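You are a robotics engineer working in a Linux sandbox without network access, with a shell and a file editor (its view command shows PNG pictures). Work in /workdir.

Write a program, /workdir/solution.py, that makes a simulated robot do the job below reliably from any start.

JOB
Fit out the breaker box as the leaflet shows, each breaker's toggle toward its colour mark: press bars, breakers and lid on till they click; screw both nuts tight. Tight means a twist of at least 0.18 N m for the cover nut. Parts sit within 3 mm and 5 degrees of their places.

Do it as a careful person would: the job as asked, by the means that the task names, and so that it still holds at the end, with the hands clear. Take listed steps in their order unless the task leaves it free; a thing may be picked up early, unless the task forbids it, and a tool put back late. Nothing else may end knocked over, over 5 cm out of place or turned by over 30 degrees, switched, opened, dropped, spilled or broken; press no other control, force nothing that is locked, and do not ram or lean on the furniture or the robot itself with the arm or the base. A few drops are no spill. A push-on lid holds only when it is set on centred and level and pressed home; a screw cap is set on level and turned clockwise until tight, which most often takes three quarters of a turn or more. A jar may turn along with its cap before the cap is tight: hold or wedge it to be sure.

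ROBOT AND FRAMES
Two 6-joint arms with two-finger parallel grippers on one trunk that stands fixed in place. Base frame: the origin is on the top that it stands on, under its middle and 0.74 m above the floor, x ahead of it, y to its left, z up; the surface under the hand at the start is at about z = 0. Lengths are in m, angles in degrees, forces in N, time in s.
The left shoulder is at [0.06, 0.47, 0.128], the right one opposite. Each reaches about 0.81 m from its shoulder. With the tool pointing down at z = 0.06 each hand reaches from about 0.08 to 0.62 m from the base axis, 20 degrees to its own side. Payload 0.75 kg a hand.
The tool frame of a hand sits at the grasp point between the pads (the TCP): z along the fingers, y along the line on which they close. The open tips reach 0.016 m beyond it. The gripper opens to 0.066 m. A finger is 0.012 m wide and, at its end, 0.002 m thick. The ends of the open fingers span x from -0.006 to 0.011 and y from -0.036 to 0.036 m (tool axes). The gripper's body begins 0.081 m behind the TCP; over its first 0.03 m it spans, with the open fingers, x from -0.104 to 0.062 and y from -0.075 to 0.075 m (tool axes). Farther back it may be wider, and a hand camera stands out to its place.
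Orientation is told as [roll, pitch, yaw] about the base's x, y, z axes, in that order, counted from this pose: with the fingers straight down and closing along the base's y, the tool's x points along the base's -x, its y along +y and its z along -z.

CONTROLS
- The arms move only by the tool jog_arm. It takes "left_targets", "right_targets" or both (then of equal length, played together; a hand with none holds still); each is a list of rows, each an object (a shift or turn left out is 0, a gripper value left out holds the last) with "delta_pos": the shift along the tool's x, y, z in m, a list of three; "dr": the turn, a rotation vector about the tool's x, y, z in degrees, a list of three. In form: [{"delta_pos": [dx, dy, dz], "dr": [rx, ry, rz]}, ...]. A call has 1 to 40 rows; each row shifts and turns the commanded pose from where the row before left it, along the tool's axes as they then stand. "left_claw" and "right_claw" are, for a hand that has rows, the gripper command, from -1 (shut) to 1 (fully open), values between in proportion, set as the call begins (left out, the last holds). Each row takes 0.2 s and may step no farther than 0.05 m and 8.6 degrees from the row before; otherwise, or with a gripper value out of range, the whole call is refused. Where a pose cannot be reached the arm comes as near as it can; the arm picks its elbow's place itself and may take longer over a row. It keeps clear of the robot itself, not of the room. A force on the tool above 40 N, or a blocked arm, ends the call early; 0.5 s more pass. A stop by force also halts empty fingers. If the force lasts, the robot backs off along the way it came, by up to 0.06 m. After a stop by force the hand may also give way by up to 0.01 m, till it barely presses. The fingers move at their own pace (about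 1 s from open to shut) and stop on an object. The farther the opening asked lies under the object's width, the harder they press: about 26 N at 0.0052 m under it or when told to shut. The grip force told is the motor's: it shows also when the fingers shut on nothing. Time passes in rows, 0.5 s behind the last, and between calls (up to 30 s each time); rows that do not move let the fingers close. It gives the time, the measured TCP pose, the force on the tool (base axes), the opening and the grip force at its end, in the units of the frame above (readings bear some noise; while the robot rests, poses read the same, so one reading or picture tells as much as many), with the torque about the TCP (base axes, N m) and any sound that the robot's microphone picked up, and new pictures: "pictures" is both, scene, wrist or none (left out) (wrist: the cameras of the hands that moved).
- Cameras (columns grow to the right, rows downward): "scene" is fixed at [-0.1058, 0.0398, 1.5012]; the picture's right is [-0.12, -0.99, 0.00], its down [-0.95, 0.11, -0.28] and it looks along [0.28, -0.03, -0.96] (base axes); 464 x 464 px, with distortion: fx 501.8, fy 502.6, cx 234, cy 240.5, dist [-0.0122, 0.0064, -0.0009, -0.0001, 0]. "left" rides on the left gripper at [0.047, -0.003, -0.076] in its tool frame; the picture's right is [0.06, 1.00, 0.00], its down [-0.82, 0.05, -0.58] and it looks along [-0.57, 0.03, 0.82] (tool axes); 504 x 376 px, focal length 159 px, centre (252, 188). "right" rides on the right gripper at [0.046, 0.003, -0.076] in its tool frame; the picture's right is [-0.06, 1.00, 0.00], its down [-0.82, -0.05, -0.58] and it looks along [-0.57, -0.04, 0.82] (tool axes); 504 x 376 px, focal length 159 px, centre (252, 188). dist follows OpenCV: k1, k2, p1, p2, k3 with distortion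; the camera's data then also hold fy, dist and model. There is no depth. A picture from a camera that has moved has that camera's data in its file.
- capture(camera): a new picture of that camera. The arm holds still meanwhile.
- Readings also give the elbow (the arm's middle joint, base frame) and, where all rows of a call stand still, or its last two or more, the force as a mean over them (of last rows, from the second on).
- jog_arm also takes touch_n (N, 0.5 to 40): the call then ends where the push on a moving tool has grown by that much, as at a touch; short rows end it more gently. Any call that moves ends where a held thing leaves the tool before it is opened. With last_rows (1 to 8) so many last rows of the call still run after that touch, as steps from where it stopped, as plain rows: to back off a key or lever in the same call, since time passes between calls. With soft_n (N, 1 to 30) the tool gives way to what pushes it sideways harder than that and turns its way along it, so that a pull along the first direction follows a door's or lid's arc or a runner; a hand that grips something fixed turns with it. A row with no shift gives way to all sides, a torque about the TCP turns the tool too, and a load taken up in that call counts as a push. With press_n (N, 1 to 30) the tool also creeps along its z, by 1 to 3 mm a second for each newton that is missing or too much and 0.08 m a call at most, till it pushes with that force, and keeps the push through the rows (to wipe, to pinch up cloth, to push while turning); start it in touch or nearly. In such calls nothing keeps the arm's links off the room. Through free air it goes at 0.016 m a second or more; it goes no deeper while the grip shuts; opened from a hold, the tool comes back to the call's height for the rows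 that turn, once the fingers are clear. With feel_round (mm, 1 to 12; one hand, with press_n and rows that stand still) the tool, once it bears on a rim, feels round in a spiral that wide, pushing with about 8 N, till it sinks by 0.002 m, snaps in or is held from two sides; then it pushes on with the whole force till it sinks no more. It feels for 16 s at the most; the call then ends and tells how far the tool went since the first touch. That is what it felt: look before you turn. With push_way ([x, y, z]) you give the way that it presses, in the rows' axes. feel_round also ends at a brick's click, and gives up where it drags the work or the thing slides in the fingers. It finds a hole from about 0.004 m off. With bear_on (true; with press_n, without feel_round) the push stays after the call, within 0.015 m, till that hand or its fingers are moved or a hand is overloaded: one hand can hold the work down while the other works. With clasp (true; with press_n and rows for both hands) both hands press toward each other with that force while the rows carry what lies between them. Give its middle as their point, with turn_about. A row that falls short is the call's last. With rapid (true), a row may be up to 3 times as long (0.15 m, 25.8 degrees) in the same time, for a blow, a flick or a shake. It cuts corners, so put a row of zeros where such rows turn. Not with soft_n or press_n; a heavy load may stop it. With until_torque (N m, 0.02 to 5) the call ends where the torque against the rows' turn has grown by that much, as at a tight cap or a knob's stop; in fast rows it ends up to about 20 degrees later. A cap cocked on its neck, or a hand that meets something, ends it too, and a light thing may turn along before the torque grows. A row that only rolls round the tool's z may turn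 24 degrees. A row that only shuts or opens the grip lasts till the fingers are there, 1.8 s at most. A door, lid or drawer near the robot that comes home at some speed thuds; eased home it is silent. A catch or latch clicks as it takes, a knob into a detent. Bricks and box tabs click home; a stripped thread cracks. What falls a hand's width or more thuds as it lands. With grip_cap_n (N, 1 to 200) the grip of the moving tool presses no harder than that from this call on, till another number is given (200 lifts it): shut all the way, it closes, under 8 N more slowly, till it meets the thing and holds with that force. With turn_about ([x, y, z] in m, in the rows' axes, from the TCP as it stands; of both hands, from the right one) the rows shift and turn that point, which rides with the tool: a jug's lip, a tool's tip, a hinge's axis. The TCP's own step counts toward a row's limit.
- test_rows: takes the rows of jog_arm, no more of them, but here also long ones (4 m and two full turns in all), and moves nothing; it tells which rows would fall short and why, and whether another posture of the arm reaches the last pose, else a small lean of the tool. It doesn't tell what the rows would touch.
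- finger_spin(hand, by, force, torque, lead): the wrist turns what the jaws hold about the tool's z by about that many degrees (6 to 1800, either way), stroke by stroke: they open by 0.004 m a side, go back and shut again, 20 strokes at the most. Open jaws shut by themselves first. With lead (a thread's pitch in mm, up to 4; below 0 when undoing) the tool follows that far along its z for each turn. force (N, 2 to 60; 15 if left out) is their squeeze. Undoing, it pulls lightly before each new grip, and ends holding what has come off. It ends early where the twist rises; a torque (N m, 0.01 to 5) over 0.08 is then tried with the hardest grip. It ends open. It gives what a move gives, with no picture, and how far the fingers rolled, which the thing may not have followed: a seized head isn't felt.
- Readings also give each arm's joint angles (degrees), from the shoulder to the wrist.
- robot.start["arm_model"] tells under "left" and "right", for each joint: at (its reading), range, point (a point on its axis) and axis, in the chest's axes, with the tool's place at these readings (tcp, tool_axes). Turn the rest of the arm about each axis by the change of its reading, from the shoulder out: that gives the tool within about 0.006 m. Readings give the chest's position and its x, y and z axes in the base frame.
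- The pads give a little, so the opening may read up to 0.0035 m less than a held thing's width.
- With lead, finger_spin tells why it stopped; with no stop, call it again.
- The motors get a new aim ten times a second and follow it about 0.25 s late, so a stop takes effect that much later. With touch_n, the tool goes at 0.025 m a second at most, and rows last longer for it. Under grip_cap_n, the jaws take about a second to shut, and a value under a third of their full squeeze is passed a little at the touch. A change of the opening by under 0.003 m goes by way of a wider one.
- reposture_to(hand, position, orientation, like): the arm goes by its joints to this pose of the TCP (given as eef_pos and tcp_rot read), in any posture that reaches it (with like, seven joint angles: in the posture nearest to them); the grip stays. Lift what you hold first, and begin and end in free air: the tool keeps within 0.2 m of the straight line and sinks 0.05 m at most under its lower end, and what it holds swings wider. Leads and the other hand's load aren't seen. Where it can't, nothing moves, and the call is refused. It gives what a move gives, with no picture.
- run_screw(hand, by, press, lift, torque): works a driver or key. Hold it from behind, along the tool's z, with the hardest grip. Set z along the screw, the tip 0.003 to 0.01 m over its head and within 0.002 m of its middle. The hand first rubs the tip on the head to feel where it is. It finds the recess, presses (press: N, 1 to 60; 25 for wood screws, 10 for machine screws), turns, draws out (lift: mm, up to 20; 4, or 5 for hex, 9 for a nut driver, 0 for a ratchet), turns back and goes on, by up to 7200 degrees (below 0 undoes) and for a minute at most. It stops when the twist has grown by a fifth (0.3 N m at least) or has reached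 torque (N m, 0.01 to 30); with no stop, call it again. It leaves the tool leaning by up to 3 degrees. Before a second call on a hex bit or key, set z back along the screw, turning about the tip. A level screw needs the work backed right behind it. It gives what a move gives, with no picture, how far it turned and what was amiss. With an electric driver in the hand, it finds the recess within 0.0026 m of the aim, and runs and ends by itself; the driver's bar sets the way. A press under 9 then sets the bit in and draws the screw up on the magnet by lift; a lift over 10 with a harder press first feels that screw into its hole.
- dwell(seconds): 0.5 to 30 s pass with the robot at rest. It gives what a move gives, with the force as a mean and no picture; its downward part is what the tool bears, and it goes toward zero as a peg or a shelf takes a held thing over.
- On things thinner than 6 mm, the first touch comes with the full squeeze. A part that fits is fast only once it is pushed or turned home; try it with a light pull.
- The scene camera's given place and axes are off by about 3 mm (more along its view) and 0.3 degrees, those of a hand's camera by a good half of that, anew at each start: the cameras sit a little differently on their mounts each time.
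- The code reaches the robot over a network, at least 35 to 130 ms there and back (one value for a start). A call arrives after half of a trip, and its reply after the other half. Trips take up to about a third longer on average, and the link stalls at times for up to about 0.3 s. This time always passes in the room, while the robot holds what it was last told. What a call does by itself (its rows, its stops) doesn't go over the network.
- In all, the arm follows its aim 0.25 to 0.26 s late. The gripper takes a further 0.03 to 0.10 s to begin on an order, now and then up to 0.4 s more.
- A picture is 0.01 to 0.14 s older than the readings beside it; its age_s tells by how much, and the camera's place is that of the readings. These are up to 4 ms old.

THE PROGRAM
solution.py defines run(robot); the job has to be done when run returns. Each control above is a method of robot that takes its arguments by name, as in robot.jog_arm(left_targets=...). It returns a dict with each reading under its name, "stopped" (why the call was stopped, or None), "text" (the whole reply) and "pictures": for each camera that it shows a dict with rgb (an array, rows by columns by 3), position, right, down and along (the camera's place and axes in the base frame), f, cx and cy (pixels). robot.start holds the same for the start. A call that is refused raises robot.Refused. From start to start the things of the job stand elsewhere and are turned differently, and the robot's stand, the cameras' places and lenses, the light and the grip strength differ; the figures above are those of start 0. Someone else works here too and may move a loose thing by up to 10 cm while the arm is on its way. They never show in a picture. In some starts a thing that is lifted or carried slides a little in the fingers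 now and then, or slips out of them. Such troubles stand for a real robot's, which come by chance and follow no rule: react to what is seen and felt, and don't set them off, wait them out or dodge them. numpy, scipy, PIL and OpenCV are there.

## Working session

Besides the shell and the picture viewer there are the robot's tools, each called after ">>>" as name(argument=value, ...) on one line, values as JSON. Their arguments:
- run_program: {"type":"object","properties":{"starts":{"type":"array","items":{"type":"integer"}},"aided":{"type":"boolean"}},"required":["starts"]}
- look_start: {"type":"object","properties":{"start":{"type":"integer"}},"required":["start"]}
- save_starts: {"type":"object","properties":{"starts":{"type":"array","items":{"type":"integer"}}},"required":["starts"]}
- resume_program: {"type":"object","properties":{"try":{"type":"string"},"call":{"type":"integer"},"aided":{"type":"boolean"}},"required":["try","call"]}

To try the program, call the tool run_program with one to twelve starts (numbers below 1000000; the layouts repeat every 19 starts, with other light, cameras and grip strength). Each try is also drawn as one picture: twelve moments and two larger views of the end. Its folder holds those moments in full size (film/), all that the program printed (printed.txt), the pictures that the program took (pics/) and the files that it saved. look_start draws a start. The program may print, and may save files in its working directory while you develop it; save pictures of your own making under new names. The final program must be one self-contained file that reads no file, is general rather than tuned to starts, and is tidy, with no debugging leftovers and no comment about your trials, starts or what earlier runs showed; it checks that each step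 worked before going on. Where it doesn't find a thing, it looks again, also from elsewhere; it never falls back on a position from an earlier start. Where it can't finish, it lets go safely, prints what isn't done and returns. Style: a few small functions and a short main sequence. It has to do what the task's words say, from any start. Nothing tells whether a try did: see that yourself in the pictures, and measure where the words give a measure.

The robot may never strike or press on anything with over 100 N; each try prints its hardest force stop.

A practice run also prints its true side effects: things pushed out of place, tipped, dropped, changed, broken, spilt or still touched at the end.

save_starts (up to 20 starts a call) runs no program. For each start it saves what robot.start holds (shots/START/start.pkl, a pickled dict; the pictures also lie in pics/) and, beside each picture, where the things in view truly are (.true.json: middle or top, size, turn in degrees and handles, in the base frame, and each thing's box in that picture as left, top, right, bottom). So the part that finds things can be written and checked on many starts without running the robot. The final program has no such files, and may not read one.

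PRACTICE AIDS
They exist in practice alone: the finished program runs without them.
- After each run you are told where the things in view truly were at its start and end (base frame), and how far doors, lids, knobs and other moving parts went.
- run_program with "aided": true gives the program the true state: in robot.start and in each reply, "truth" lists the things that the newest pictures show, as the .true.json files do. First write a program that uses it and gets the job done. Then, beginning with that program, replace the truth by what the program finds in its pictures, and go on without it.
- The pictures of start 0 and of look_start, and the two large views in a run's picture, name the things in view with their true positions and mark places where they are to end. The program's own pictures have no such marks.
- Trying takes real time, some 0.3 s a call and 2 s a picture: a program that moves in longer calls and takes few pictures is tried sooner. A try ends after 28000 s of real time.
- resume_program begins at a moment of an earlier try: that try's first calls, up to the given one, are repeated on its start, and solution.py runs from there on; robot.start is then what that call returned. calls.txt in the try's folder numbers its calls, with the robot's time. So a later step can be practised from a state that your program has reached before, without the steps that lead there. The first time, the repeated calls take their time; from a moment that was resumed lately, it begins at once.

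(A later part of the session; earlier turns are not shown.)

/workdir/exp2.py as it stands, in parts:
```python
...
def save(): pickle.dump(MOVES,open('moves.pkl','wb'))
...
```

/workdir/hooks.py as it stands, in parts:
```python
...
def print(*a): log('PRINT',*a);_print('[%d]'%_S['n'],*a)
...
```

>>> run_program(starts=[110,111,112,113,114,115,116,117,118,119,120,121])

```text
start 110: the program ran to its end; ended at 1177 s after 714 calls; force stops 0; side effects: none; picture: runs/031_start110/film.png
truly, at the start (base frame, m): busbar comb middle [0.51, 0.075, 0.024], turned -90.0 degrees; breaker box cover middle [0.399, 0.507, 0.045], turned -172.0 degrees; earth terminal bar middle [0.452, 0.159, 0.021], turned 58.0 degrees; neutral terminal bar middle [0.543, -0.218, 0.021], turned -93.0 degrees; main breaker block middle [0.412, -0.446, 0.037], turned 116.0 degrees; twenty amp breaker middle [0.445, -0.14, 0.046], turned -90.0 degrees; ten amp breaker middle [0.3, -0.26, 0.046], turned -90.0 degrees; sixteen amp breaker middle [0.3, -0.14, 0.046], turned -90.0 degrees; sixteen amp breaker middle [0.445, -0.26, 0.046], turned -90.0 degrees; twenty amp breaker middle [0.3, -0.32, 0.046], turned -90.0 degrees; ten amp breaker middle [0.445, -0.2, 0.046], turned -90.0 degrees; sixteen amp breaker middle [0.3, -0.2, 0.046], turned -90.0 degrees; cover nut middle [0.499, 0.319, 0.019], turned -176.0 degrees; cover nut middle [0.272, -0.1, 0.019], turned 159.0 degrees; window lid middle [0.375, 0.287, 0.021], turned 0.0 degrees; breaker box back middle [0.315, 0.075, 0.052], turned -90.0 degrees
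truly, at the end (base frame, m): breaker box cover middle [0.313, 0.075, 0.059], turned 90.0 degrees; main breaker block middle [0.313, 0.139, 0.054], turned -90.0 degrees; twenty amp breaker middle [0.313, 0.039, 0.054], turned -90.0 degrees; ten amp breaker middle [0.313, 0.02, 0.054], turned -90.0 degrees; sixteen amp breaker middle [0.313, 0.002, 0.054], turned -90.0 degrees; sixteen amp breaker middle [0.313, 0.075, 0.054], turned -90.0 degrees; twenty amp breaker middle [0.313, 0.111, 0.054], turned -90.0 degrees; ten amp breaker middle [0.313, 0.093, 0.054], turned -90.0 degrees; sixteen amp breaker middle [0.313, 0.057, 0.054], turned -90.0 degrees; cover nut middle [0.313, 0.2, 0.09], turned -160.0 degrees; cover nut middle [0.313, -0.05, 0.09], turned -13.0 degrees; window lid middle [0.313, 0.075, 0.099], turned -90.0 degrees; breaker box back middle [0.313, 0.075, 0.052], turned -90.0 degrees; breaker box work board middle [0.374, 0.076, 0.01], turned -90.0 degrees

start 111: the program ran to its end; ended at 1122 s after 667 calls; force stops 0; side effects: none; picture: runs/031_start111/film.png
truly, at the start (base frame, m): busbar comb middle [0.51, -0.075, 0.024], turned -90.0 degrees; breaker box cover middle [0.398, 0.321, 0.045], turned -154.0 degrees; earth terminal bar middle [0.451, -0.148, 0.021], turned 171.0 degrees; neutral terminal bar middle [0.538, -0.223, 0.021], turned -85.0 degrees; main breaker block middle [0.525, -0.359, 0.046], turned -4.0 degrees; twenty amp breaker middle [0.445, -0.29, 0.046], turned -90.0 degrees; ten amp breaker middle [0.3, -0.41, 0.046], turned -90.0 degrees; sixteen amp breaker middle [0.3, -0.29, 0.046], turned -90.0 degrees; sixteen amp breaker middle [0.445, -0.41, 0.046], turned -90.0 degrees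; twenty amp breaker middle [0.3, -0.47, 0.046], turned -90.0 degrees; ten amp breaker middle [0.445, -0.35, 0.046], turned -90.0 degrees; sixteen amp breaker middle [0.3, -0.35, 0.046], turned -90.0 degrees; cover nut middle [0.457, 0.076, 0.019], turned 51.0 degrees; cover nut middle [0.443, 0.028, 0.019], turned -103.0 degrees; window lid middle [0.375, 0.137, 0.021], turned 0.0 degrees; breaker box back middle [0.315, -0.075, 0.052], turned -90.0 degrees
truly, at the end (base frame, m): breaker box cover middle [0.312, -0.073, 0.059], turned 90.0 degrees; main breaker block middle [0.312, -0.009, 0.054], turned -90.0 degrees; twenty amp breaker middle [0.312, -0.109, 0.054], turned -90.0 degrees; ten amp breaker middle [0.312, -0.054, 0.054], turned -90.0 degrees; sixteen amp breaker middle [0.312, -0.145, 0.054], turned -90.0 degrees; sixteen amp breaker middle [0.312, -0.072, 0.054], turned -90.0 degrees; twenty amp breaker middle [0.312, -0.036, 0.054], turned -90.0 degrees; ten amp breaker middle [0.312, -0.127, 0.054], turned -90.0 degrees; sixteen amp breaker middle [0.312, -0.091, 0.054], turned -90.0 degrees; cover nut middle [0.312, 0.053, 0.09], turned 118.0 degrees; cover nut middle [0.312, -0.197, 0.09], turned 53.0 degrees; window lid middle [0.312, -0.073, 0.099], turned 90.0 degrees; breaker box back middle [0.312, -0.072, 0.052], turned -90.0 degrees; breaker box work board middle [0.373, -0.073, 0.01], turned -90.0 degrees

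start 112: the program ran to its end; ended at 1415 s after 842 calls; force stops 0; side effects: none; picture: runs/031_start112/film.png
truly, at the start (base frame, m): busbar comb middle [0.51, 0.075, 0.024], turned -90.0 degrees; breaker box cover middle [0.424, 0.504, 0.045], turned 94.0 degrees; earth terminal bar middle [0.589, -0.194, 0.006], turned -124.0 degrees; neutral terminal bar middle [0.516, 0.243, 0.021], turned 30.0 degrees; main breaker block middle [0.283, -0.428, 0.018], turned -79.0 degrees; twenty amp breaker middle [0.445, -0.14, 0.046], turned -90.0 degrees; ten amp breaker middle [0.3, -0.26, 0.046], turned -90.0 degrees; sixteen amp breaker middle [0.3, -0.14, 0.046], turned -90.0 degrees; sixteen amp breaker middle [0.445, -0.26, 0.046], turned -90.0 degrees; twenty amp breaker middle [0.3, -0.32, 0.046], turned -90.0 degrees; ten amp breaker middle [0.445, -0.2, 0.046], turned -90.0 degrees; sixteen amp breaker middle [0.3, -0.2, 0.046], turned -90.0 degrees; cover nut middle [0.246, 0.273, 0.019], turned -24.0 degrees; cover nut middle [0.217, -0.235, 0.019], turned 124.0 degrees; window lid middle [0.375, 0.287, 0.021], turned 0.0 degrees; breaker box back middle [0.315, 0.075, 0.052], turned -90.0 degrees
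truly, at the end (base frame, m): breaker box cover middle [0.314, 0.073, 0.059], turned -90.0 degrees; main breaker block middle [0.314, 0.137, 0.054], turned -90.0 degrees; twenty amp breaker middle [0.314, 0.037, 0.054], turned -90.0 degrees; ten amp breaker middle [0.314, 0.092, 0.054], turned -90.0 degrees; sixteen amp breaker middle [0.314, 0.001, 0.054], turned -90.0 degrees; sixteen amp breaker middle [0.314, 0.074, 0.054], turned -90.0 degrees; twenty amp breaker middle [0.314, 0.11, 0.054], turned -90.0 degrees; ten amp breaker middle [0.314, 0.019, 0.054], turned -90.0 degrees; sixteen amp breaker middle [0.314, 0.055, 0.054], turned -90.0 degrees; cover nut middle [0.314, 0.199, 0.09], turned -34.0 degrees; cover nut middle [0.314, -0.051, 0.09], turned -52.0 degrees; window lid middle [0.314, 0.073, 0.099], turned -90.0 degrees; breaker box back middle [0.314, 0.074, 0.052], turned -90.0 degrees; breaker box work board middle [0.375, 0.074, 0.01], turned -90.0 degrees

start 113: the program ran to its end; ended at 1056 s after 661 calls; force stops 0; side effects: none; picture: runs/031_start113/film.png
truly, at the start (base frame, m): busbar comb middle [0.51, 0.025, 0.024], turned -90.0 degrees; breaker box cover middle [0.45, 0.403, 0.044], turned -1.0 degrees; earth terminal bar middle [0.532, -0.257, 0.021], turned 40.0 degrees; neutral terminal bar middle [0.464, 0.042, 0.021], turned -117.0 degrees; main breaker block middle [0.406, -0.439, 0.043], turned 180.0 degrees; twenty amp breaker middle [0.445, -0.19, 0.046], turned -90.0 degrees; ten amp breaker middle [0.3, -0.31, 0.046], turned -90.0 degrees; sixteen amp breaker middle [0.3, -0.19, 0.046], turned -90.0 degrees; sixteen amp breaker middle [0.445, -0.31, 0.046], turned -90.0 degrees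; twenty amp breaker middle [0.3, -0.37, 0.046], turned -90.0 degrees; ten amp breaker middle [0.445, -0.25, 0.046], turned -90.0 degrees; sixteen amp breaker middle [0.3, -0.25, 0.046], turned -90.0 degrees; cover nut middle [0.524, 0.201, 0.019], turned 123.0 degrees; cover nut middle [0.529, -0.189, 0.019], turned -170.0 degrees; window lid middle [0.375, 0.237, 0.021], turned 0.0 degrees; breaker box back middle [0.315, 0.025, 0.052], turned -90.0 degrees
truly, at the end (base frame, m): breaker box cover middle [0.313, 0.025, 0.059], turned -90.0 degrees; main breaker block middle [0.313, 0.088, 0.054], turned -90.0 degrees; twenty amp breaker middle [0.313, -0.012, 0.054], turned -90.0 degrees; ten amp breaker middle [0.313, 0.043, 0.054], turned -89.0 degrees; sixteen amp breaker middle [0.313, -0.048, 0.054], turned -90.0 degrees; sixteen amp breaker middle [0.313, 0.025, 0.054], turned -90.0 degrees; twenty amp breaker middle [0.313, 0.061, 0.054], turned -90.0 degrees; ten amp breaker middle [0.313, -0.03, 0.054], turned -90.0 degrees; sixteen amp breaker middle [0.313, 0.006, 0.054], turned -90.0 degrees; cover nut middle [0.313, 0.15, 0.09], turned 16.0 degrees; cover nut middle [0.313, -0.1, 0.09], turned 84.0 degrees; window lid middle [0.313, 0.025, 0.099], turned -90.0 degrees; breaker box back middle [0.313, 0.025, 0.052], turned -90.0 degrees
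Mishap: the nut is not where it was.

start 114: the program ran to its end; ended at 1196 s after 765 calls; force stops 0; side effects: none; picture: runs/031_start114/film.png
truly, at the start (base frame, m): busbar comb middle [0.46, -0.025, 0.024], turned -90.0 degrees; breaker box cover middle [0.341, 0.36, 0.045], turned -10.0 degrees; earth terminal bar middle [0.416, -0.047, 0.021], turned -117.0 degrees; neutral terminal bar middle [0.405, 0.057, 0.021], turned 18.0 degrees; main breaker block middle [0.459, -0.467, 0.043], turned -11.0 degrees; twenty amp breaker middle [0.395, -0.24, 0.046], turned -90.0 degrees; ten amp breaker middle [0.25, -0.36, 0.046], turned -90.0 degrees; sixteen amp breaker middle [0.25, -0.24, 0.046], turned -90.0 degrees; sixteen amp breaker middle [0.395, -0.36, 0.046], turned -90.0 degrees; twenty amp breaker middle [0.25, -0.42, 0.046], turned -90.0 degrees; ten amp breaker middle [0.395, -0.3, 0.046], turned -90.0 degrees; sixteen amp breaker middle [0.25, -0.3, 0.046], turned -90.0 degrees; cover nut middle [0.485, -0.225, 0.019], turned -66.0 degrees; cover nut middle [0.169, -0.26, 0.019], turned 153.0 degrees; window lid middle [0.384, 0.186, 0.021], turned -9.0 degrees; breaker box back middle [0.265, -0.025, 0.052], turned -90.0 degrees
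truly, at the end (base frame, m): breaker box cover middle [0.264, -0.026, 0.059], turned -90.0 degrees; main breaker block middle [0.264, 0.038, 0.054], turned -90.0 degrees; twenty amp breaker middle [0.264, -0.062, 0.054], turned -90.0 degrees; ten amp breaker middle [0.264, -0.008, 0.054], turned -90.0 degrees; sixteen amp breaker middle [0.264, -0.099, 0.054], turned -90.0 degrees; sixteen amp breaker middle [0.264, -0.026, 0.054], turned -90.0 degrees; twenty amp breaker middle [0.264, 0.01, 0.054], turned -90.0 degrees; ten amp breaker middle [0.264, -0.081, 0.054], turned -90.0 degrees; sixteen amp breaker middle [0.264, -0.044, 0.054], turned -90.0 degrees; cover nut middle [0.264, -0.151, 0.09], turned 85.0 degrees; cover nut middle [0.264, 0.099, 0.09], turned 46.0 degrees; window lid middle [0.264, -0.026, 0.099], turned -90.0 degrees; breaker box back middle [0.264, -0.026, 0.052], turned -90.0 degrees

start 115: the program ran to its end; ended at 1048 s after 643 calls; force stops 0; side effects: none; picture: runs/031_start115/film.png
truly, at the start (base frame, m): busbar comb middle [0.51, -0.075, 0.024], turned -90.0 degrees; breaker box cover middle [0.302, 0.326, 0.045], turned 27.0 degrees; earth terminal bar middle [0.453, -0.103, 0.021], turned -134.0 degrees; neutral terminal bar middle [0.482, -0.029, 0.021], turned -78.0 degrees; main breaker block middle [0.335, -0.622, 0.037], turned 48.0 degrees; twenty amp breaker middle [0.445, -0.29, 0.046], turned -90.0 degrees; ten amp breaker middle [0.3, -0.41, 0.046], turned -90.0 degrees; sixteen amp breaker middle [0.3, -0.29, 0.046], turned -90.0 degrees; sixteen amp breaker middle [0.445, -0.41, 0.046], turned -90.0 degrees; twenty amp breaker middle [0.3, -0.47, 0.046], turned -90.0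 degrees; ten amp breaker middle [0.445, -0.35, 0.046], turned -90.0 degrees; sixteen amp breaker middle [0.3, -0.35, 0.046], turned -90.0 degrees; cover nut middle [0.494, 0.131, 0.019], turned 61.0 degrees; cover nut middle [0.47, -0.25, 0.019], turned 132.0 degrees; window lid middle [0.375, 0.137, 0.021], turned 0.0 degrees; breaker box back middle [0.315, -0.075, 0.052], turned -90.0 degrees
truly, at the end (base frame, m): breaker box cover middle [0.314, -0.075, 0.059], turned -90.0 degrees; main breaker block middle [0.315, -0.011, 0.054], turned -90.0 degrees; twenty amp breaker middle [0.314, -0.112, 0.054], turned -90.0 degrees; ten amp breaker middle [0.315, -0.057, 0.054], turned -90.0 degrees; sixteen amp breaker middle [0.314, -0.148, 0.054], turned -90.0 degrees; sixteen amp breaker middle [0.315, -0.075, 0.054], turned -90.0 degrees; twenty amp breaker middle [0.315, -0.039, 0.054], turned -90.0 degrees; ten amp breaker middle [0.314, -0.13, 0.054], turned -90.0 degrees; sixteen amp breaker middle [0.315, -0.093, 0.054], turned -90.0 degrees; cover nut middle [0.315, 0.05, 0.09], turned 15.0 degrees; cover nut middle [0.314, -0.2, 0.09], turned -16.0 degrees; window lid middle [0.314, -0.075, 0.099], turned 90.0 degrees; breaker box back middle [0.315, -0.075, 0.052], turned -90.0 degrees; breaker box work board middle [0.375, -0.075, 0.01], turned -90.0 degrees

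start 116: the program ran to its end; ended at 1052 s after 615 calls; force stops 0; side effects: none; picture: runs/031_start116/film.png
truly, at the start (base frame, m): busbar comb middle [0.51, 0.025, 0.024], turned -90.0 degrees; breaker box cover middle [0.362, 0.44, 0.045], turned 177.0 degrees; neutral terminal bar middle [0.532, 0.156, 0.021], turned -18.0 degrees; main breaker block middle [0.504, -0.408, 0.046], turned -43.0 degrees; twenty amp breaker middle [0.445, -0.19, 0.046], turned -90.0 degrees; ten amp breaker middle [0.3, -0.31, 0.046], turned -90.0 degrees; sixteen amp breaker middle [0.3, -0.19, 0.046], turned -90.0 degrees; sixteen amp breaker middle [0.445, -0.31, 0.046], turned -90.0 degrees; twenty amp breaker middle [0.3, -0.37, 0.046], turned -90.0 degrees; ten amp breaker middle [0.445, -0.25, 0.046], turned -90.0 degrees; sixteen amp breaker middle [0.3, -0.25, 0.046], turned -90.0 degrees; cover nut middle [0.507, 0.203, 0.019], turned -90.0 degrees; cover nut middle [0.48, -0.149, 0.019], turned 41.0 degrees; window lid middle [0.375, 0.237, 0.021], turned 0.0 degrees; breaker box back middle [0.315, 0.025, 0.052], turned -90.0 degrees; breaker box work board middle [0.375, 0.025, 0.01], turned -90.0 degrees
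truly, at the end (base frame, m): breaker box cover middle [0.314, 0.025, 0.059], turned 90.0 degrees; main breaker block middle [0.314, 0.089, 0.054], turned -90.0 degrees; twenty amp breaker middle [0.314, -0.011, 0.054], turned -90.0 degrees; ten amp breaker middle [0.314, 0.043, 0.054], turned -90.0 degrees; sixteen amp breaker middle [0.314, 0.007, 0.054], turned -90.0 degrees; sixteen amp breaker middle [0.314, -0.048, 0.054], turned -90.0 degrees; twenty amp breaker middle [0.314, 0.062, 0.054], turned -90.0 degrees; ten amp breaker middle [0.314, -0.029, 0.054], turned -90.0 degrees; sixteen amp breaker middle [0.314, 0.025, 0.054], turned -90.0 degrees; cover nut middle [0.314, 0.15, 0.09], turned -28.0 degrees; cover nut middle [0.314, -0.1, 0.09], turned -12.0 degrees; window lid middle [0.314, 0.025, 0.099], turned -90.0 degrees; breaker box back middle [0.314, 0.025, 0.052], turned -90.0 degrees
Mishap: the lid is not where it was.

start 117: the program ran to its end; ended at 1083 s after 655 calls; force stops 0; side effects: none; picture: runs/031_start117/film.png
truly, at the start (base frame, m): busbar comb middle [0.51, 0.025, 0.024], turned -90.0 degrees; breaker box cover middle [0.369, 0.443, 0.045], turned -139.0 degrees; earth terminal bar middle [0.546, -0.241, 0.021], turned -22.0 degrees; neutral terminal bar middle [0.474, 0.15, 0.021], turned 83.0 degrees; main breaker block middle [0.202, -0.282, 0.046], turned 0.0 degrees; twenty amp breaker middle [0.445, -0.19, 0.046], turned -90.0 degrees; ten amp breaker middle [0.3, -0.31, 0.046], turned -90.0 degrees; sixteen amp breaker middle [0.3, -0.19, 0.046], turned -90.0 degrees; sixteen amp breaker middle [0.445, -0.31, 0.046], turned -90.0 degrees; twenty amp breaker middle [0.3, -0.37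, 0.046], turned -90.0 degrees; ten amp breaker middle [0.445, -0.25, 0.046], turned -90.0 degrees; sixteen amp breaker middle [0.3, -0.25, 0.046], turned -90.0 degrees; cover nut middle [0.521, 0.229, 0.019], turned 174.0 degrees; cover nut middle [0.535, -0.351, 0.019], turned 43.0 degrees; window lid middle [0.375, 0.237, 0.021], turned 0.0 degrees; breaker box back middle [0.315, 0.025, 0.052], turned -90.0 degrees
truly, at the end (base frame, m): breaker box cover middle [0.311, 0.025, 0.059], turned -90.0 degrees; main breaker block middle [0.311, 0.089, 0.054], turned -90.0 degrees; twenty amp breaker middle [0.311, -0.011, 0.054], turned -90.0 degrees; ten amp breaker middle [0.311, -0.03, 0.054], turned -90.0 degrees; sixteen amp breaker middle [0.311, -0.048, 0.054], turned -90.0 degrees; sixteen amp breaker middle [0.311, 0.007, 0.054], turned -90.0 degrees; twenty amp breaker middle [0.311, 0.061, 0.054], turned -90.0 degrees; ten amp breaker middle [0.311, 0.043, 0.054], turned -90.0 degrees; sixteen amp breaker middle [0.311, 0.025, 0.054], turned -90.0 degrees; cover nut middle [0.311, 0.15, 0.09], turned -179.0 degrees; cover nut middle [0.311, -0.1, 0.09], turned -95.0 degrees; window lid middle [0.311, 0.025, 0.099], turned -90.0 degrees; breaker box back middle [0.311, 0.025, 0.052], turned -90.0 degrees; breaker box work board middle [0.372, 0.026, 0.01], turned -90.0 degrees
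Mishap: the cover is no longer held as it was.

start 118: the program ran to its end; ended at 1301 s after 794 calls; force stops 0; side effects: none; picture: runs/031_start118/film.png
truly, at the start (base frame, m): busbar comb middle [0.46, 0.075, 0.024], turned -90.0 degrees; breaker box cover middle [0.356, 0.519, 0.045], turned 5.0 degrees; earth terminal bar middle [0.523, -0.198, 0.017], turned -31.0 degrees; neutral terminal bar middle [0.439, 0.289, 0.021], turned -61.0 degrees; main breaker block middle [0.347, -0.415, 0.042], turned -15.0 degrees; twenty amp breaker middle [0.395, -0.14, 0.046], turned -90.0 degrees; ten amp breaker middle [0.25, -0.26, 0.046], turned -90.0 degrees; sixteen amp breaker middle [0.25, -0.14, 0.046], turned -90.0 degrees; sixteen amp breaker middle [0.395, -0.26, 0.046], turned -90.0 degrees; twenty amp breaker middle [0.25, -0.32, 0.046], turned -90.0 degrees; ten amp breaker middle [0.395, -0.2, 0.046], turned -90.0 degrees; sixteen amp breaker middle [0.25, -0.2, 0.046], turned -90.0 degrees; cover nut middle [0.468, 0.192, 0.019], turned -125.0 degrees; cover nut middle [0.382, 0.18, 0.019], turned -152.0 degrees; window lid middle [0.287, 0.303, 0.021], turned -180.0 degrees; breaker box back middle [0.265, 0.075, 0.052], turned -90.0 degrees
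truly, at the end (base frame, m): breaker box cover middle [0.263, 0.074, 0.059], turned -90.0 degrees; main breaker block middle [0.263, 0.138, 0.054], turned -90.0 degrees; twenty amp breaker middle [0.263, 0.038, 0.054], turned -90.0 degrees; ten amp breaker middle [0.263, 0.093, 0.054], turned -90.0 degrees; sixteen amp breaker middle [0.263, 0.056, 0.054], turned -90.0 degrees; sixteen amp breaker middle [0.263, 0.074, 0.054], turned -90.0 degrees; twenty amp breaker middle [0.263, 0.111, 0.054], turned -90.0 degrees; ten amp breaker middle [0.263, 0.02, 0.054], turned -90.0 degrees; sixteen amp breaker middle [0.263, 0.002, 0.054], turned -90.0 degrees; cover nut middle [0.263, 0.199, 0.09], turned -33.0 degrees; cover nut middle [0.263, -0.051, 0.09], turned 22.0 degrees; window lid middle [0.263, 0.074, 0.1], turned 90.0 degrees; breaker box back middle [0.263, 0.074, 0.052], turned -90.0 degrees; breaker box work board middle [0.324, 0.074, 0.01], turned -90.0 degrees
Mishap: the earth bar is not where it was.
Mishap: the yellow breaker is no longer held as it was.

start 119: the program ran to its end; ended at 937 s after 594 calls; force stops 0; side effects: none; picture: runs/031_start119/film.png
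truly, at the start (base frame, m): busbar comb middle [0.46, 0.075, 0.024], turned -90.0 degrees; breaker box cover middle [0.428, 0.459, 0.044], turned -4.0 degrees; earth terminal bar middle [0.427, -0.101, 0.021], turned -174.0 degrees; neutral terminal bar middle [0.406, -0.051, 0.021], turned 107.0 degrees; main breaker block middle [0.264, -0.47, 0.037], turned -92.0 degrees; twenty amp breaker middle [0.395, -0.14, 0.046], turned -90.0 degrees; ten amp breaker middle [0.25, -0.26, 0.046], turned -90.0 degrees; sixteen amp breaker middle [0.25, -0.14, 0.046], turned -90.0 degrees; sixteen amp breaker middle [0.395, -0.26, 0.046], turned -90.0 degrees; twenty amp breaker middle [0.25, -0.32, 0.046], turned -90.0 degrees; ten amp breaker middle [0.395, -0.2, 0.046], turned -90.0 degrees; sixteen amp breaker middle [0.25, -0.2, 0.046], turned -90.0 degrees; cover nut middle [0.494, 0.004, 0.019], turned -24.0 degrees; cover nut middle [0.474, -0.157, 0.019], turned 18.0 degrees; window lid middle [0.325, 0.287, 0.021], turned 0.0 degrees; breaker box back middle [0.265, 0.075, 0.052], turned -90.0 degrees
truly, at the end (base frame, m): breaker box cover middle [0.263, 0.073, 0.059], turned -90.0 degrees; main breaker block middle [0.263, 0.138, 0.054], turned -90.0 degrees; twenty amp breaker middle [0.263, 0.11, 0.054], turned -90.0 degrees; ten amp breaker middle [0.263, 0.092, 0.054], turned -91.0 degrees; sixteen amp breaker middle [0.263, 0.001, 0.054], turned -90.0 degrees; sixteen amp breaker middle [0.263, 0.074, 0.054], turned -90.0 degrees; twenty amp breaker middle [0.263, 0.037, 0.054], turned -90.0 degrees; ten amp breaker middle [0.263, 0.019, 0.054], turned -90.0 degrees; sixteen amp breaker middle [0.263, 0.056, 0.054], turned -90.0 degrees; cover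 nut middle [0.263, 0.199, 0.09], turned 24.0 degrees; cover nut middle [0.263, -0.051, 0.09], turned -58.0 degrees; window lid middle [0.263, 0.073, 0.099], turned -90.0 degrees; breaker box back middle [0.263, 0.074, 0.052], turned -90.0 degrees; breaker box work board middle [0.324, 0.074, 0.01], turned -90.0 degrees

start 120: the program ran to its end; ended at 1253 s after 798 calls; force stops 0; side effects: none; picture: runs/031_start120/film.png
truly, at the start (base frame, m): busbar comb middle [0.46, 0.075, 0.024], turned -90.0 degrees; breaker box cover middle [0.349, 0.523, 0.045], turned 73.0 degrees; earth terminal bar middle [0.396, 0.016, 0.021], turned -70.0 degrees; neutral terminal bar middle [0.457, 0.255, 0.021], turned 152.0 degrees; main breaker block middle [0.217, -0.459, 0.037], turned 51.0 degrees; twenty amp breaker middle [0.395, -0.14, 0.046], turned -90.0 degrees; ten amp breaker middle [0.25, -0.26, 0.046], turned -90.0 degrees; sixteen amp breaker middle [0.25, -0.14, 0.046], turned -90.0 degrees; sixteen amp breaker middle [0.395, -0.26, 0.046], turned -90.0 degrees; twenty amp breaker middle [0.25, -0.32, 0.046], turned -90.0 degrees; ten amp breaker middle [0.395, -0.2, 0.046], turned -90.0 degrees; sixteen amp breaker middle [0.25, -0.2, 0.046], turned -90.0 degrees; cover nut middle [0.396, 0.213, 0.019], turned 110.0 degrees; cover nut middle [0.481, -0.225, 0.019], turned 54.0 degrees; window lid middle [0.325, 0.287, 0.021], turned 0.0 degrees; breaker box back middle [0.265, 0.075, 0.052], turned -90.0 degrees
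truly, at the end (base frame, m): breaker box cover middle [0.263, 0.075, 0.059], turned 90.0 degrees; main breaker block middle [0.264, 0.139, 0.054], turned -90.0 degrees; twenty amp breaker middle [0.264, 0.038, 0.054], turned -90.0 degrees; ten amp breaker middle [0.264, 0.02, 0.054], turned -90.0 degrees; sixteen amp breaker middle [0.264, 0.002, 0.054], turned -90.0 degrees; sixteen amp breaker middle [0.264, 0.075, 0.054], turned -90.0 degrees; twenty amp breaker middle [0.264, 0.111, 0.054], turned -90.0 degrees; ten amp breaker middle [0.264, 0.093, 0.054], turned -90.0 degrees; sixteen amp breaker middle [0.264, 0.057, 0.054], turned -90.0 degrees; cover nut middle [0.264, 0.2, 0.09], turned -125.0 degrees; cover nut middle [0.264, -0.05, 0.09], turned 4.0 degrees; window lid middle [0.263, 0.075, 0.099], turned -90.0 degrees; breaker box back middle [0.264, 0.075, 0.052], turned -90.0 degrees; breaker box work board middle [0.324, 0.075, 0.01], turned -90.0 degrees

start 121: the program ran to its end; ended at 2208 s after 1350 calls; force stops 0; side effects: none; picture: runs/031_start121/film.png
truly, at the start (base frame, m): busbar comb middle [0.51, 0.025, 0.024], turned -90.0 degrees; breaker box cover middle [0.315, 0.447, 0.045], turned 84.0 degrees; earth terminal bar middle [0.439, -0.038, 0.021], turned -95.0 degrees; neutral terminal bar middle [0.481, 0.061, 0.021], turned -84.0 degrees; main breaker block middle [0.277, -0.444, 0.043], turned -179.0 degrees; twenty amp breaker middle [0.445, -0.19, 0.046], turned -90.0 degrees; ten amp breaker middle [0.3, -0.31, 0.046], turned -90.0 degrees; sixteen amp breaker middle [0.3, -0.19, 0.046], turned -90.0 degrees; sixteen amp breaker middle [0.445, -0.31, 0.046], turned -90.0 degrees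; twenty amp breaker middle [0.3, -0.37, 0.046], turned -90.0 degrees; ten amp breaker middle [0.445, -0.25, 0.046], turned -90.0 degrees; sixteen amp breaker middle [0.3, -0.25, 0.046], turned -90.0 degrees; cover nut middle [0.533, 0.139, 0.019], turned -14.0 degrees; cover nut middle [0.593, -0.255, 0.01], turned -35.0 degrees; window lid middle [0.472, 0.273, 0.021], turned -94.0 degrees; breaker box back middle [0.315, 0.025, 0.052], turned -90.0 degrees
truly, at the end (base frame, m): breaker box cover middle [0.313, 0.025, 0.059], turned -90.0 degrees; main breaker block middle [0.313, 0.089, 0.054], turned -90.0 degrees; twenty amp breaker middle [0.313, 0.062, 0.054], turned -90.0 degrees; ten amp breaker middle [0.313, 0.043, 0.054], turned -90.0 degrees; sixteen amp breaker middle [0.313, 0.007, 0.054], turned -90.0 degrees; sixteen amp breaker middle [0.313, -0.048, 0.054], turned -90.0 degrees; twenty amp breaker middle [0.313, -0.011, 0.054], turned -90.0 degrees; ten amp breaker middle [0.313, -0.029, 0.054], turned -90.0 degrees; sixteen amp breaker middle [0.313, 0.025, 0.054], turned -90.0 degrees; cover nut middle [0.313, 0.15, 0.09], turned -52.0 degrees; cover nut middle [0.313, -0.1, 0.09], turned -120.0 degrees; window lid middle [0.313, 0.025, 0.099], turned 90.0 degrees; breaker box back middle [0.313, 0.025, 0.052], turned -90.0 degrees
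Mishap: the cover is no longer held as it was.
Mishap: the cover is no longer held as it was.
Mishap: the lid is no longer held as it was.
Mishap: no lid is to be seen.
Mishap: the lid is not where it was.
Mishap: the lid is no longer held as it was.
Mishap: no lid is to be seen.
```

View /workdir/runs/031_start121/film.png

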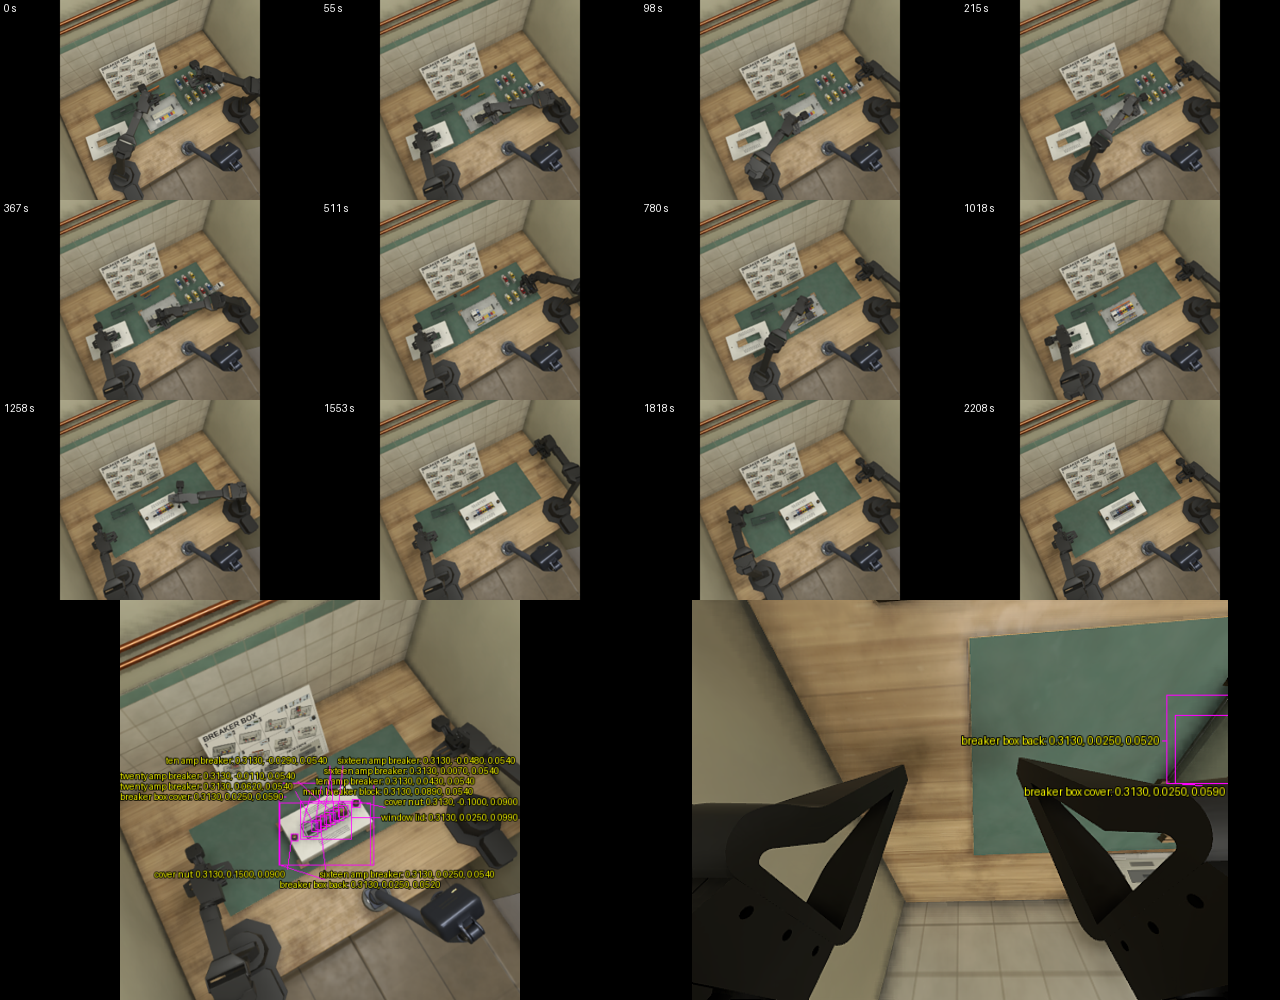

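```bash
cd /workdir; ls runs/031_start121 runs/031_start121/film; ls runs/031_start121/pics | wc -l; head -5 runs/031_start121/calls.txt | cut -c1-300; grep -n -i "left the tool\|thud\|stopped" runs/031_start121/calls.txt | cut -c1-200 | head
```

```text
runs/031_start121:
calls.txt
film
film.png
pics
printed.txt
solution.py

runs/031_start121/film:
00_0s.png
01_55s.png
02_98s.png
03_215s.png
04_367s.png
05_511s.png
06_780s.png
07_1018s.png
08_1258s.png
09_1553s.png
10_1818s.png
11_2208s.png
814
1 3.1 s jog_arm
2 5.4 s jog_arm
3 5.5 s capture
4 12.2 s jog_arm
5 12.2 s capture
```

```bash
cd /workdir; ls runs/031_start121/pics | tail -5; python3 - <<'E'
L=[l.split() for l in open('runs/031_start121/calls.txt')]
k=0
for l in L:
    if l[3]=='capture':
        k+=1
        if float(l[1])>1330: print(k,l[0],l[1],end=' | ')
E
cat runs/031_start121/pics/$(ls runs/031_start121/pics | grep json | tail -1) | head -c 600; cat dev.py
```

```text
995_right.png
997_right.json
997_right.png
999_right.json
999_right.png
183 843 1366.5 | 184 846 1379.3 | 185 849 1381.7 | 186 854 1387.9 | 187 859 1400.0 | 188 861 1402.7 | 189 863 1405.1 | 190 865 1407.2 | 191 867 1409.6 | 192 869 1412.3 | 193 871 1420.1 | 194 873 1422.8 | 195 875 1425.4 | 196 877 1428.1 | 197 879 1437.6 | 198 881 1439.6 | 199 883 1441.6 | 200 885 1443.7 | 201 887 1445.7 | 202 889 1447.8 | 203 891 1449.8 | 204 893 1451.9 | 205 895 1453.9 | 206 897 1456.0 | 207 899 1458.0 | 208 901 1460.0 | 209 904 1468.5 | 210 906 1470.5 | 211 908 1472.7 | 212 910 1474.7 | 213 912 1476.8 | 214 914 1478.9 | 215 916 1480.9 | 216 918 1483.0 | 217 920 1485.0 | 218 922 1487.0 | 219 924 1489.1 | 220 926 1491.1 | 221 929 1503.2 | 222 931 1505.8 | 223 934 1514.1 | 224 936 1516.7 | 225 938 1528.9 | 226 940 1531.8 | 227 942 1533.8 | 228 944 1536.7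 | 229 946 1538.7 | 230 948 1541.6 | 231 950 1543.6 | 232 952 1546.5 | 233 954 1548.5 | 234 956 1551.3 | 235 958 1553.4 | 236 960 1556.2 | 237 963 1564.3 | 238 965 1567.1 | 239 967 1569.2 | 240 969 1572.0 | 241 971 1574.1 | 242 973 1576.9 | 243 975 1579.0 | 244 977 1581.8 | 245 979 1583.8 | 246 981 1586.7 | 247 983 1588.7 | 248 985 1591.6 | 249 987 1601.9 | 250 989 1604.5 | 251 992 1612.8 | 252 994 1615.4 | 253 998 1637.5 | 254 1000 1639.5 | 255 1002 1641.9 | 256 1004 1643.9 | 257 1006 1646.6 | 258 1008 1657.7 | 259 1010 1660.3 | 260 1012 1663.0 | 261 1014 1665.6 | 262 1016 1675.8 | 263 1018 1677.8 | 264 1020 1679.9 | 265 1022 1681.9 | 266 1024 1683.9 | 267 1026 1686.0 | 268 1028 1688.2 | 269 1030 1690.3 | 270 1032 1692.3 | 271 1034 1694.4 | 272 1036 1696.4 | 273 1038 1698.5 | 274 1041 1706.7 | 275 1043 1708.7 | 276 1045 1710.8 | 277 1047 1712.8 | 278 1049 1714.9 | 279 1051 1716.9 | 280 1053 1718.9 | 281 1055 1721.0 | 282 1057 1723.0 | 283 1059 1725.1 | 284 1061 1727.1 | 285 1063 1729.2 | 286 1065 1741.8 | 287 1069 1751.9 | 288 1071 1753.9 | 289 1073 1756.0 | 290 1075 1758.0 | 291 1077 1760.1 | 292 1079 1768.3 | 293 1081 1770.9 | 294 1083 1773.7 | 295 1085 1776.3 | 296 1087 1784.6 | 297 1091 1787.8 | 298 1099 1803.9 | 299 1101 1806.6 | 300 1103 1809.0 | 301 1105 1811.0 | 302 1107 1813.5 | 303 1109 1815.5 | 304 1111 1818.0 | 305 1113 1820.0 | 306 1115 1828.3 | 307 1117 1830.9 | 308 1119 1834.0 | 309 1121 1836.6 | 310 1123 1847.2 | 311 1125 1849.3 | 312 1127 1851.3 | 313 1129 1853.4 | 314 1131 1855.4 | 315 1133 1857.5 | 316 1135 1859.5 | 317 1137 1861.5 | 318 1139 1863.6 | 319 1141 1865.6 | 320 1143 1867.7 | 321 1145 1869.7 | 322 1148 1878.1 | 323 1150 1880.2 | 324 1152 1882.2 | 325 1154 1884.2 | 326 1156 1886.3 | 327 1158 1888.3 | 328 1160 1890.3 | 329 1162 1892.4 | 330 1164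 1894.4 | 331 1166 1896.5 | 332 1168 1898.5 | 333 1170 1900.5 | 334 1172 1913.3 | 335 1174 1916.0 | 336 1177 1922.3 | 337 1179 1924.9 | 338 1181 1935.2 | 339 1183 1938.0 | 340 1185 1940.1 | 341 1187 1942.9 | 342 1189 1945.0 | 343 1191 1947.8 | 344 1193 1949.8 | 345 1195 1952.7 | 346 1197 1954.7 | 347 1199 1957.5 | 348 1201 1959.6 | 349 1203 1962.4 | 350 1206 1970.8 | 351 1208 1973.9 | 352 1210 1975.9 | 353 1212 1978.8 | 354 1214 1980.8 | 355 1216 1983.7 | 356 1218 1985.7 | 357 1220 1988.5 | 358 1222 1990.6 | 359 1224 1993.4 | 360 1226 1995.5 | 361 1228 1998.3 | 362 1231 2011.8 | 363 1233 2014.5 | 364 1236 2022.3 | 365 1238 2025.0 | 366 1242 2049.5 | 367 1244 2051.6 | 368 1246 2054.0 | 369 1248 2056.1 | 370 1250 2058.5 | 371 1252 2069.4 | 372 1254 2072.2 | 373 1256 2074.8 | 374 1258 2077.5 | 375 1260 2087.2 | 376 1262 2089.2 | 377 1264 2091.3 | 378 1266 2093.3 | 379 1268 2095.4 | 380 1270 2097.4 | 381 1272 2099.4 | 382 1274 2101.5 | 383 1276 2103.5 | 384 1278 2105.6 | 385 1280 2107.6 | 386 1282 2109.6 | 387 1285 2118.2 | 388 1287 2120.2 | 389 1289 2122.2 | 390 1291 2124.3 | 391 1293 2126.3 | 392 1295 2128.4 | 393 1297 2130.4 | 394 1299 2132.5 | 395 1301 2134.5 | 396 1303 2136.5 | 397 1305 2138.6 | 398 1307 2140.6 | 399 1309 2152.8 | 400 1312 2155.1 | 401 1317 2161.5 | 402 1319 2168.6 | 403 1324 2173.2 | 404 1333 2183.9 | {"position": [0.231, -0.1524, 0.2252], "right": [-0.9973, 0.0485, 0.0543], "down": [0.0709, 0.8201, 0.5679], "along": [-0.017, 0.5703, -0.8213], "f": 159.0, "cx": 252.0, "cy": 188.0, "age_s": 0.053}import pickle,json,time,glob,sys,os
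exec(open('/workdir/core.py').read())
from PIL import Image
np.set_printoptions(suppress=True,linewidth=200,precision=2)
NAMES={'earth terminal bar':BARS[0],'neutral terminal bar':BARS[1],'main breaker block':MAIN,'twenty amp breaker':BREAKERS[BLUE],'ten amp breaker':BREAKERS[RED],'sixteen amp breaker':BREAKERS[YELLOW],'busbar comb':COMB,'breaker box cover':COVER,'cover nut':NUT,'window lid':LID}
def fmt(s): return '%s %s'%((s[:3]*1e3).round(1),np.degrees(s[3:]).round(1))
def tpose(t):
    k=NAMES[t['name']];R=turn(z=t['yaw']+90)
    if t['tilt']>60: R=R@k.fallen@(turn(z=180) if k is MAIN else HERE)
    return shift(*t['centre'])@R@shift(z=-t['size'][2]/2)
def asview(d):
    v=View.__new__(View);v.__dict__.update(d);v.rgb=v.rgb.astype(np.float32);v.hidden=v.hidden.astype(np.float32);return v
def pack(v):
    d=dict(v.__dict__);d['rgb']=d['rgb'].astype(np.uint8);d['hidden']=d['hidden'].astype(np.uint8);return d
_s=open('/workdir/dv.py').read();exec(_s[_s.index('def overlay'):_s.index('def relocate')])
class Fake:
    def __init__(s,n): s.start=pickle.load(open(f'/workdir/shots/{n}/start.pkl','rb'))
def fixed_for(b,box,leaf=0.):
    b.box=box;floor=raised(box,-BOARD_TOP)
    b.fixed=[(BOX,box),(BOARD,box),(HOLDER,box@shift(.195)),(LEAFLET,floor@shift(.263,leaf)),(BRACKETS,box),(WALLS,shift(*floor[:2,3])),(STAND,HERE),*((ARM_BASE,shift(*a.shoulder[:2])) for a in b.arms)]
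def truth_of(n):
    T=[t for c in('scene','left','right') for t in json.load(open(f'/workdir/shots/{n}/pics/000_{c}.true.json'))['things']]
    for f in glob.glob(f'/workdir/runs/015_start{n}/survey.pkl'): T+=pickle.load(open(f,'rb'))['truth']
    out=[]
    for t in T:
        if not any(o['name']==t['name'] and np.linalg.norm(np.subtract(o['centre'],t['centre']))<.01 for o in out): out.append(t)
    return out
_h=open('/workdir/hooks.py').read();exec(_h[_h.index('def _restore'):_h.index('class _Proxy')])
def look_of(run,pic):
    """bench, arm, view as they were at that picture of a run folder"""
    run=run if '/' in run else 'runs/'+run
    d=next(l for l in pickle.load(open(run+'/looks.pkl','rb')) if l['pic']==pic)
    f=[f for f in sorted(glob.glob(run+'/pics/*.png'),key=lambda f:int(os.path.basename(f).split('_')[0])) if not os.path.basename(f).startswith('000')][pic-1]
    b=Bench(Fake(0));_restore(b,d);a=next(a for a in b.arms if a.name==d['arm']);assert a.name in f,f
    j=json.load(open(f[:-4]+'.json'));j['rgb']=np.array(Image.open(f).convert('RGB'));b.truth=d['truth'];b.file=f
    return b,a,a.aim(View(j))
def state_of(run,k):
    b=Bench(Fake(0));_restore(b,pickle.load(open(f'runs/{run}/ck{k}.pkl','rb')));return b
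```

```bash
cd /workdir; cat > pv.py <<'E'
import sys,glob,os
from PIL import Image,ImageDraw
run=sys.argv[1];ks=list(map(int,sys.argv[2:]))
F=[f for f in sorted(glob.glob('runs/'+run+'/pics/*.png'),key=lambda f:int(os.path.basename(f).split('_')[0])) if not os.path.basename(f).startswith('000')]
n=3;W=Image.new('RGB',(504*n,376*((len(ks)+n-1)//n)))
for i,k in enumerate(ks):
    im=Image.open(F[k-1]).convert('RGB').rotate(180);ImageDraw.Draw(im).text((4,4),'%d %s'%(k,os.path.basename(F[k-1])),fill='yellow');W.paste(im,(504*(i%n),376*(i//n)))
W.save('v/a.png')
E
python3 pv.py 031_start121 184 185 186 187 188 189 190 191 192
```

```text
(no output)
```

View /workdir/v/a.png

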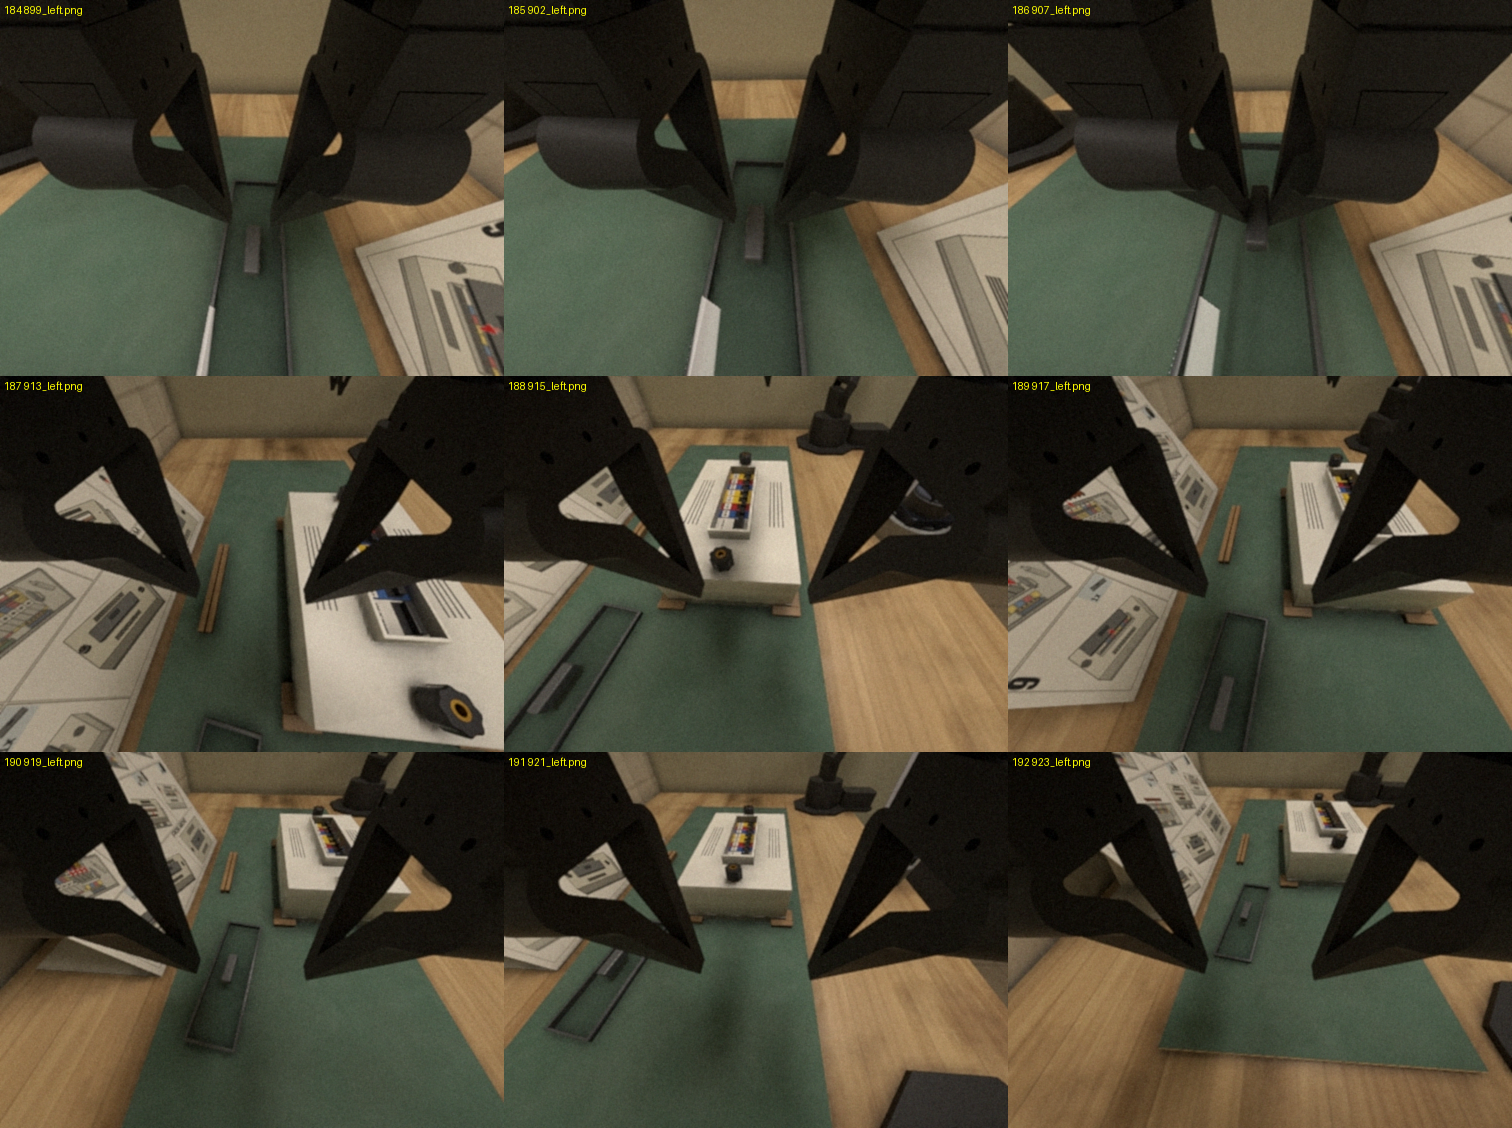

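```bash
cd /workdir; for d in runs/02[7-9]_* runs/030_*; do echo -n "${d#runs/} "; grep -h "ident lid" $d/log.txt | sed 's/.*ident lid \([0-9.]*\).*/\1/' | sort -rn | head -3 | tr '\n' ' '; echo -n " refit "; grep -h "refit lid" $d/log.txt | sed 's/.*refit lid \([0-9.]*\).*/\1/' | tr '\n' ' '; echo; done
```

```text
027_start55 0.41 0.22 0.16  refit 0.39 0.39 
027_start64 0.29 0.17  refit 0.36 0.36 
027_start65 0.48  refit 0.26 0.29 
027_start66 0.42 0.25 0.20  refit 0.41 0.43 
027_start67 0.33 0.14  refit 0.26 0.36 
027_start68 0.36 0.15  refit 0.31 0.41 
027_start69 0.49 0.25 0.23  refit 0.36 0.34 
027_start70 0.45 0.28  refit 0.43 0.43 
027_start71 0.41  refit 
027_start72 0.44 0.20 0.11  refit 0.42 0.45 
027_start74 0.43 0.21 0.12  refit 0.38 0.42 
027_start93 0.41 0.20 0.17  refit 0.39 0.44 
028_start71 0.41  refit 0.41 0.39 
028_start73 0.42 0.18 0.17  refit 0.39 0.36 
028_start75 0.43 0.20  refit 0.42 0.44 
028_start76 0.45 0.18  refit 0.40 0.39 
028_start77 0.37 0.20 0.12  refit 0.28 0.33 
028_start78 0.43 0.16  refit 0.39 0.44 
028_start79 0.42 0.18 0.16  refit 0.38 0.39 
028_start80 0.44 0.29 0.22  refit 0.36 0.42 
028_start81 0.44 0.23 0.13  refit 0.39 0.45 
028_start82 0.43 0.40 0.21  refit 0.42 0.43 
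028_start83 0.30 0.20  refit 0.42 0.37 
028_start88 0.48 0.24  refit 0.40 0.42 
029_start84 0.49 0.27 0.26  refit 0.40 0.47 
029_start85 0.41 0.25 0.20  refit 0.42 0.41 
029_start86 0.44 0.20  refit 0.41 0.42 
029_start87 0.43 0.32 0.19  refit 0.42 0.44 
029_start89 0.43  refit 0.35 0.42 
029_start90 0.41 0.12  refit 0.37 0.41 
029_start91 0.43 0.21 0.17  refit 0.41 0.44 
029_start92 0.35 0.16 0.15  refit 0.31 0.35 
029_start94 0.43 0.14  refit 0.39 0.42 
029_start95 0.39 0.34 0.20  refit 0.00 0.26 0.33 
029_start96 0.42 0.22 0.15  refit 0.29 0.33 
029_start99 0.48 0.33 0.25  refit 0.35 0.42 
030_start100 0.44 0.22  refit 0.43 0.43 
030_start101 0.43 0.36 0.19  refit 0.42 0.44 
030_start102 0.28 0.21 0.17  refit 0.38 0.36 
030_start103 0.46 0.33  refit 0.31 0.30 
030_start104 0.41 0.20 0.16  refit 0.43 0.43 
030_start105 0.43 0.21  refit 0.41 0.42 
030_start106 0.42 0.17 0.16  refit 0.40 0.38 
030_start107 0.48 0.26 0.21  refit 0.41 0.41 
030_start108 0.44 0.16 0.16  refit 0.43 0.44 
030_start109 0.40 0.15  refit 0.37 0.41 
030_start97 0.43 0.17  refit 0.36 0.44 
030_start98 0.42 0.19  refit 0.41 0.43 
```

>>> save_starts(starts=[121])

```text
shots/121: start.pkl, pics/000_scene.true.json, pics/000_right.true.json, pics/000_left.true.json
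```

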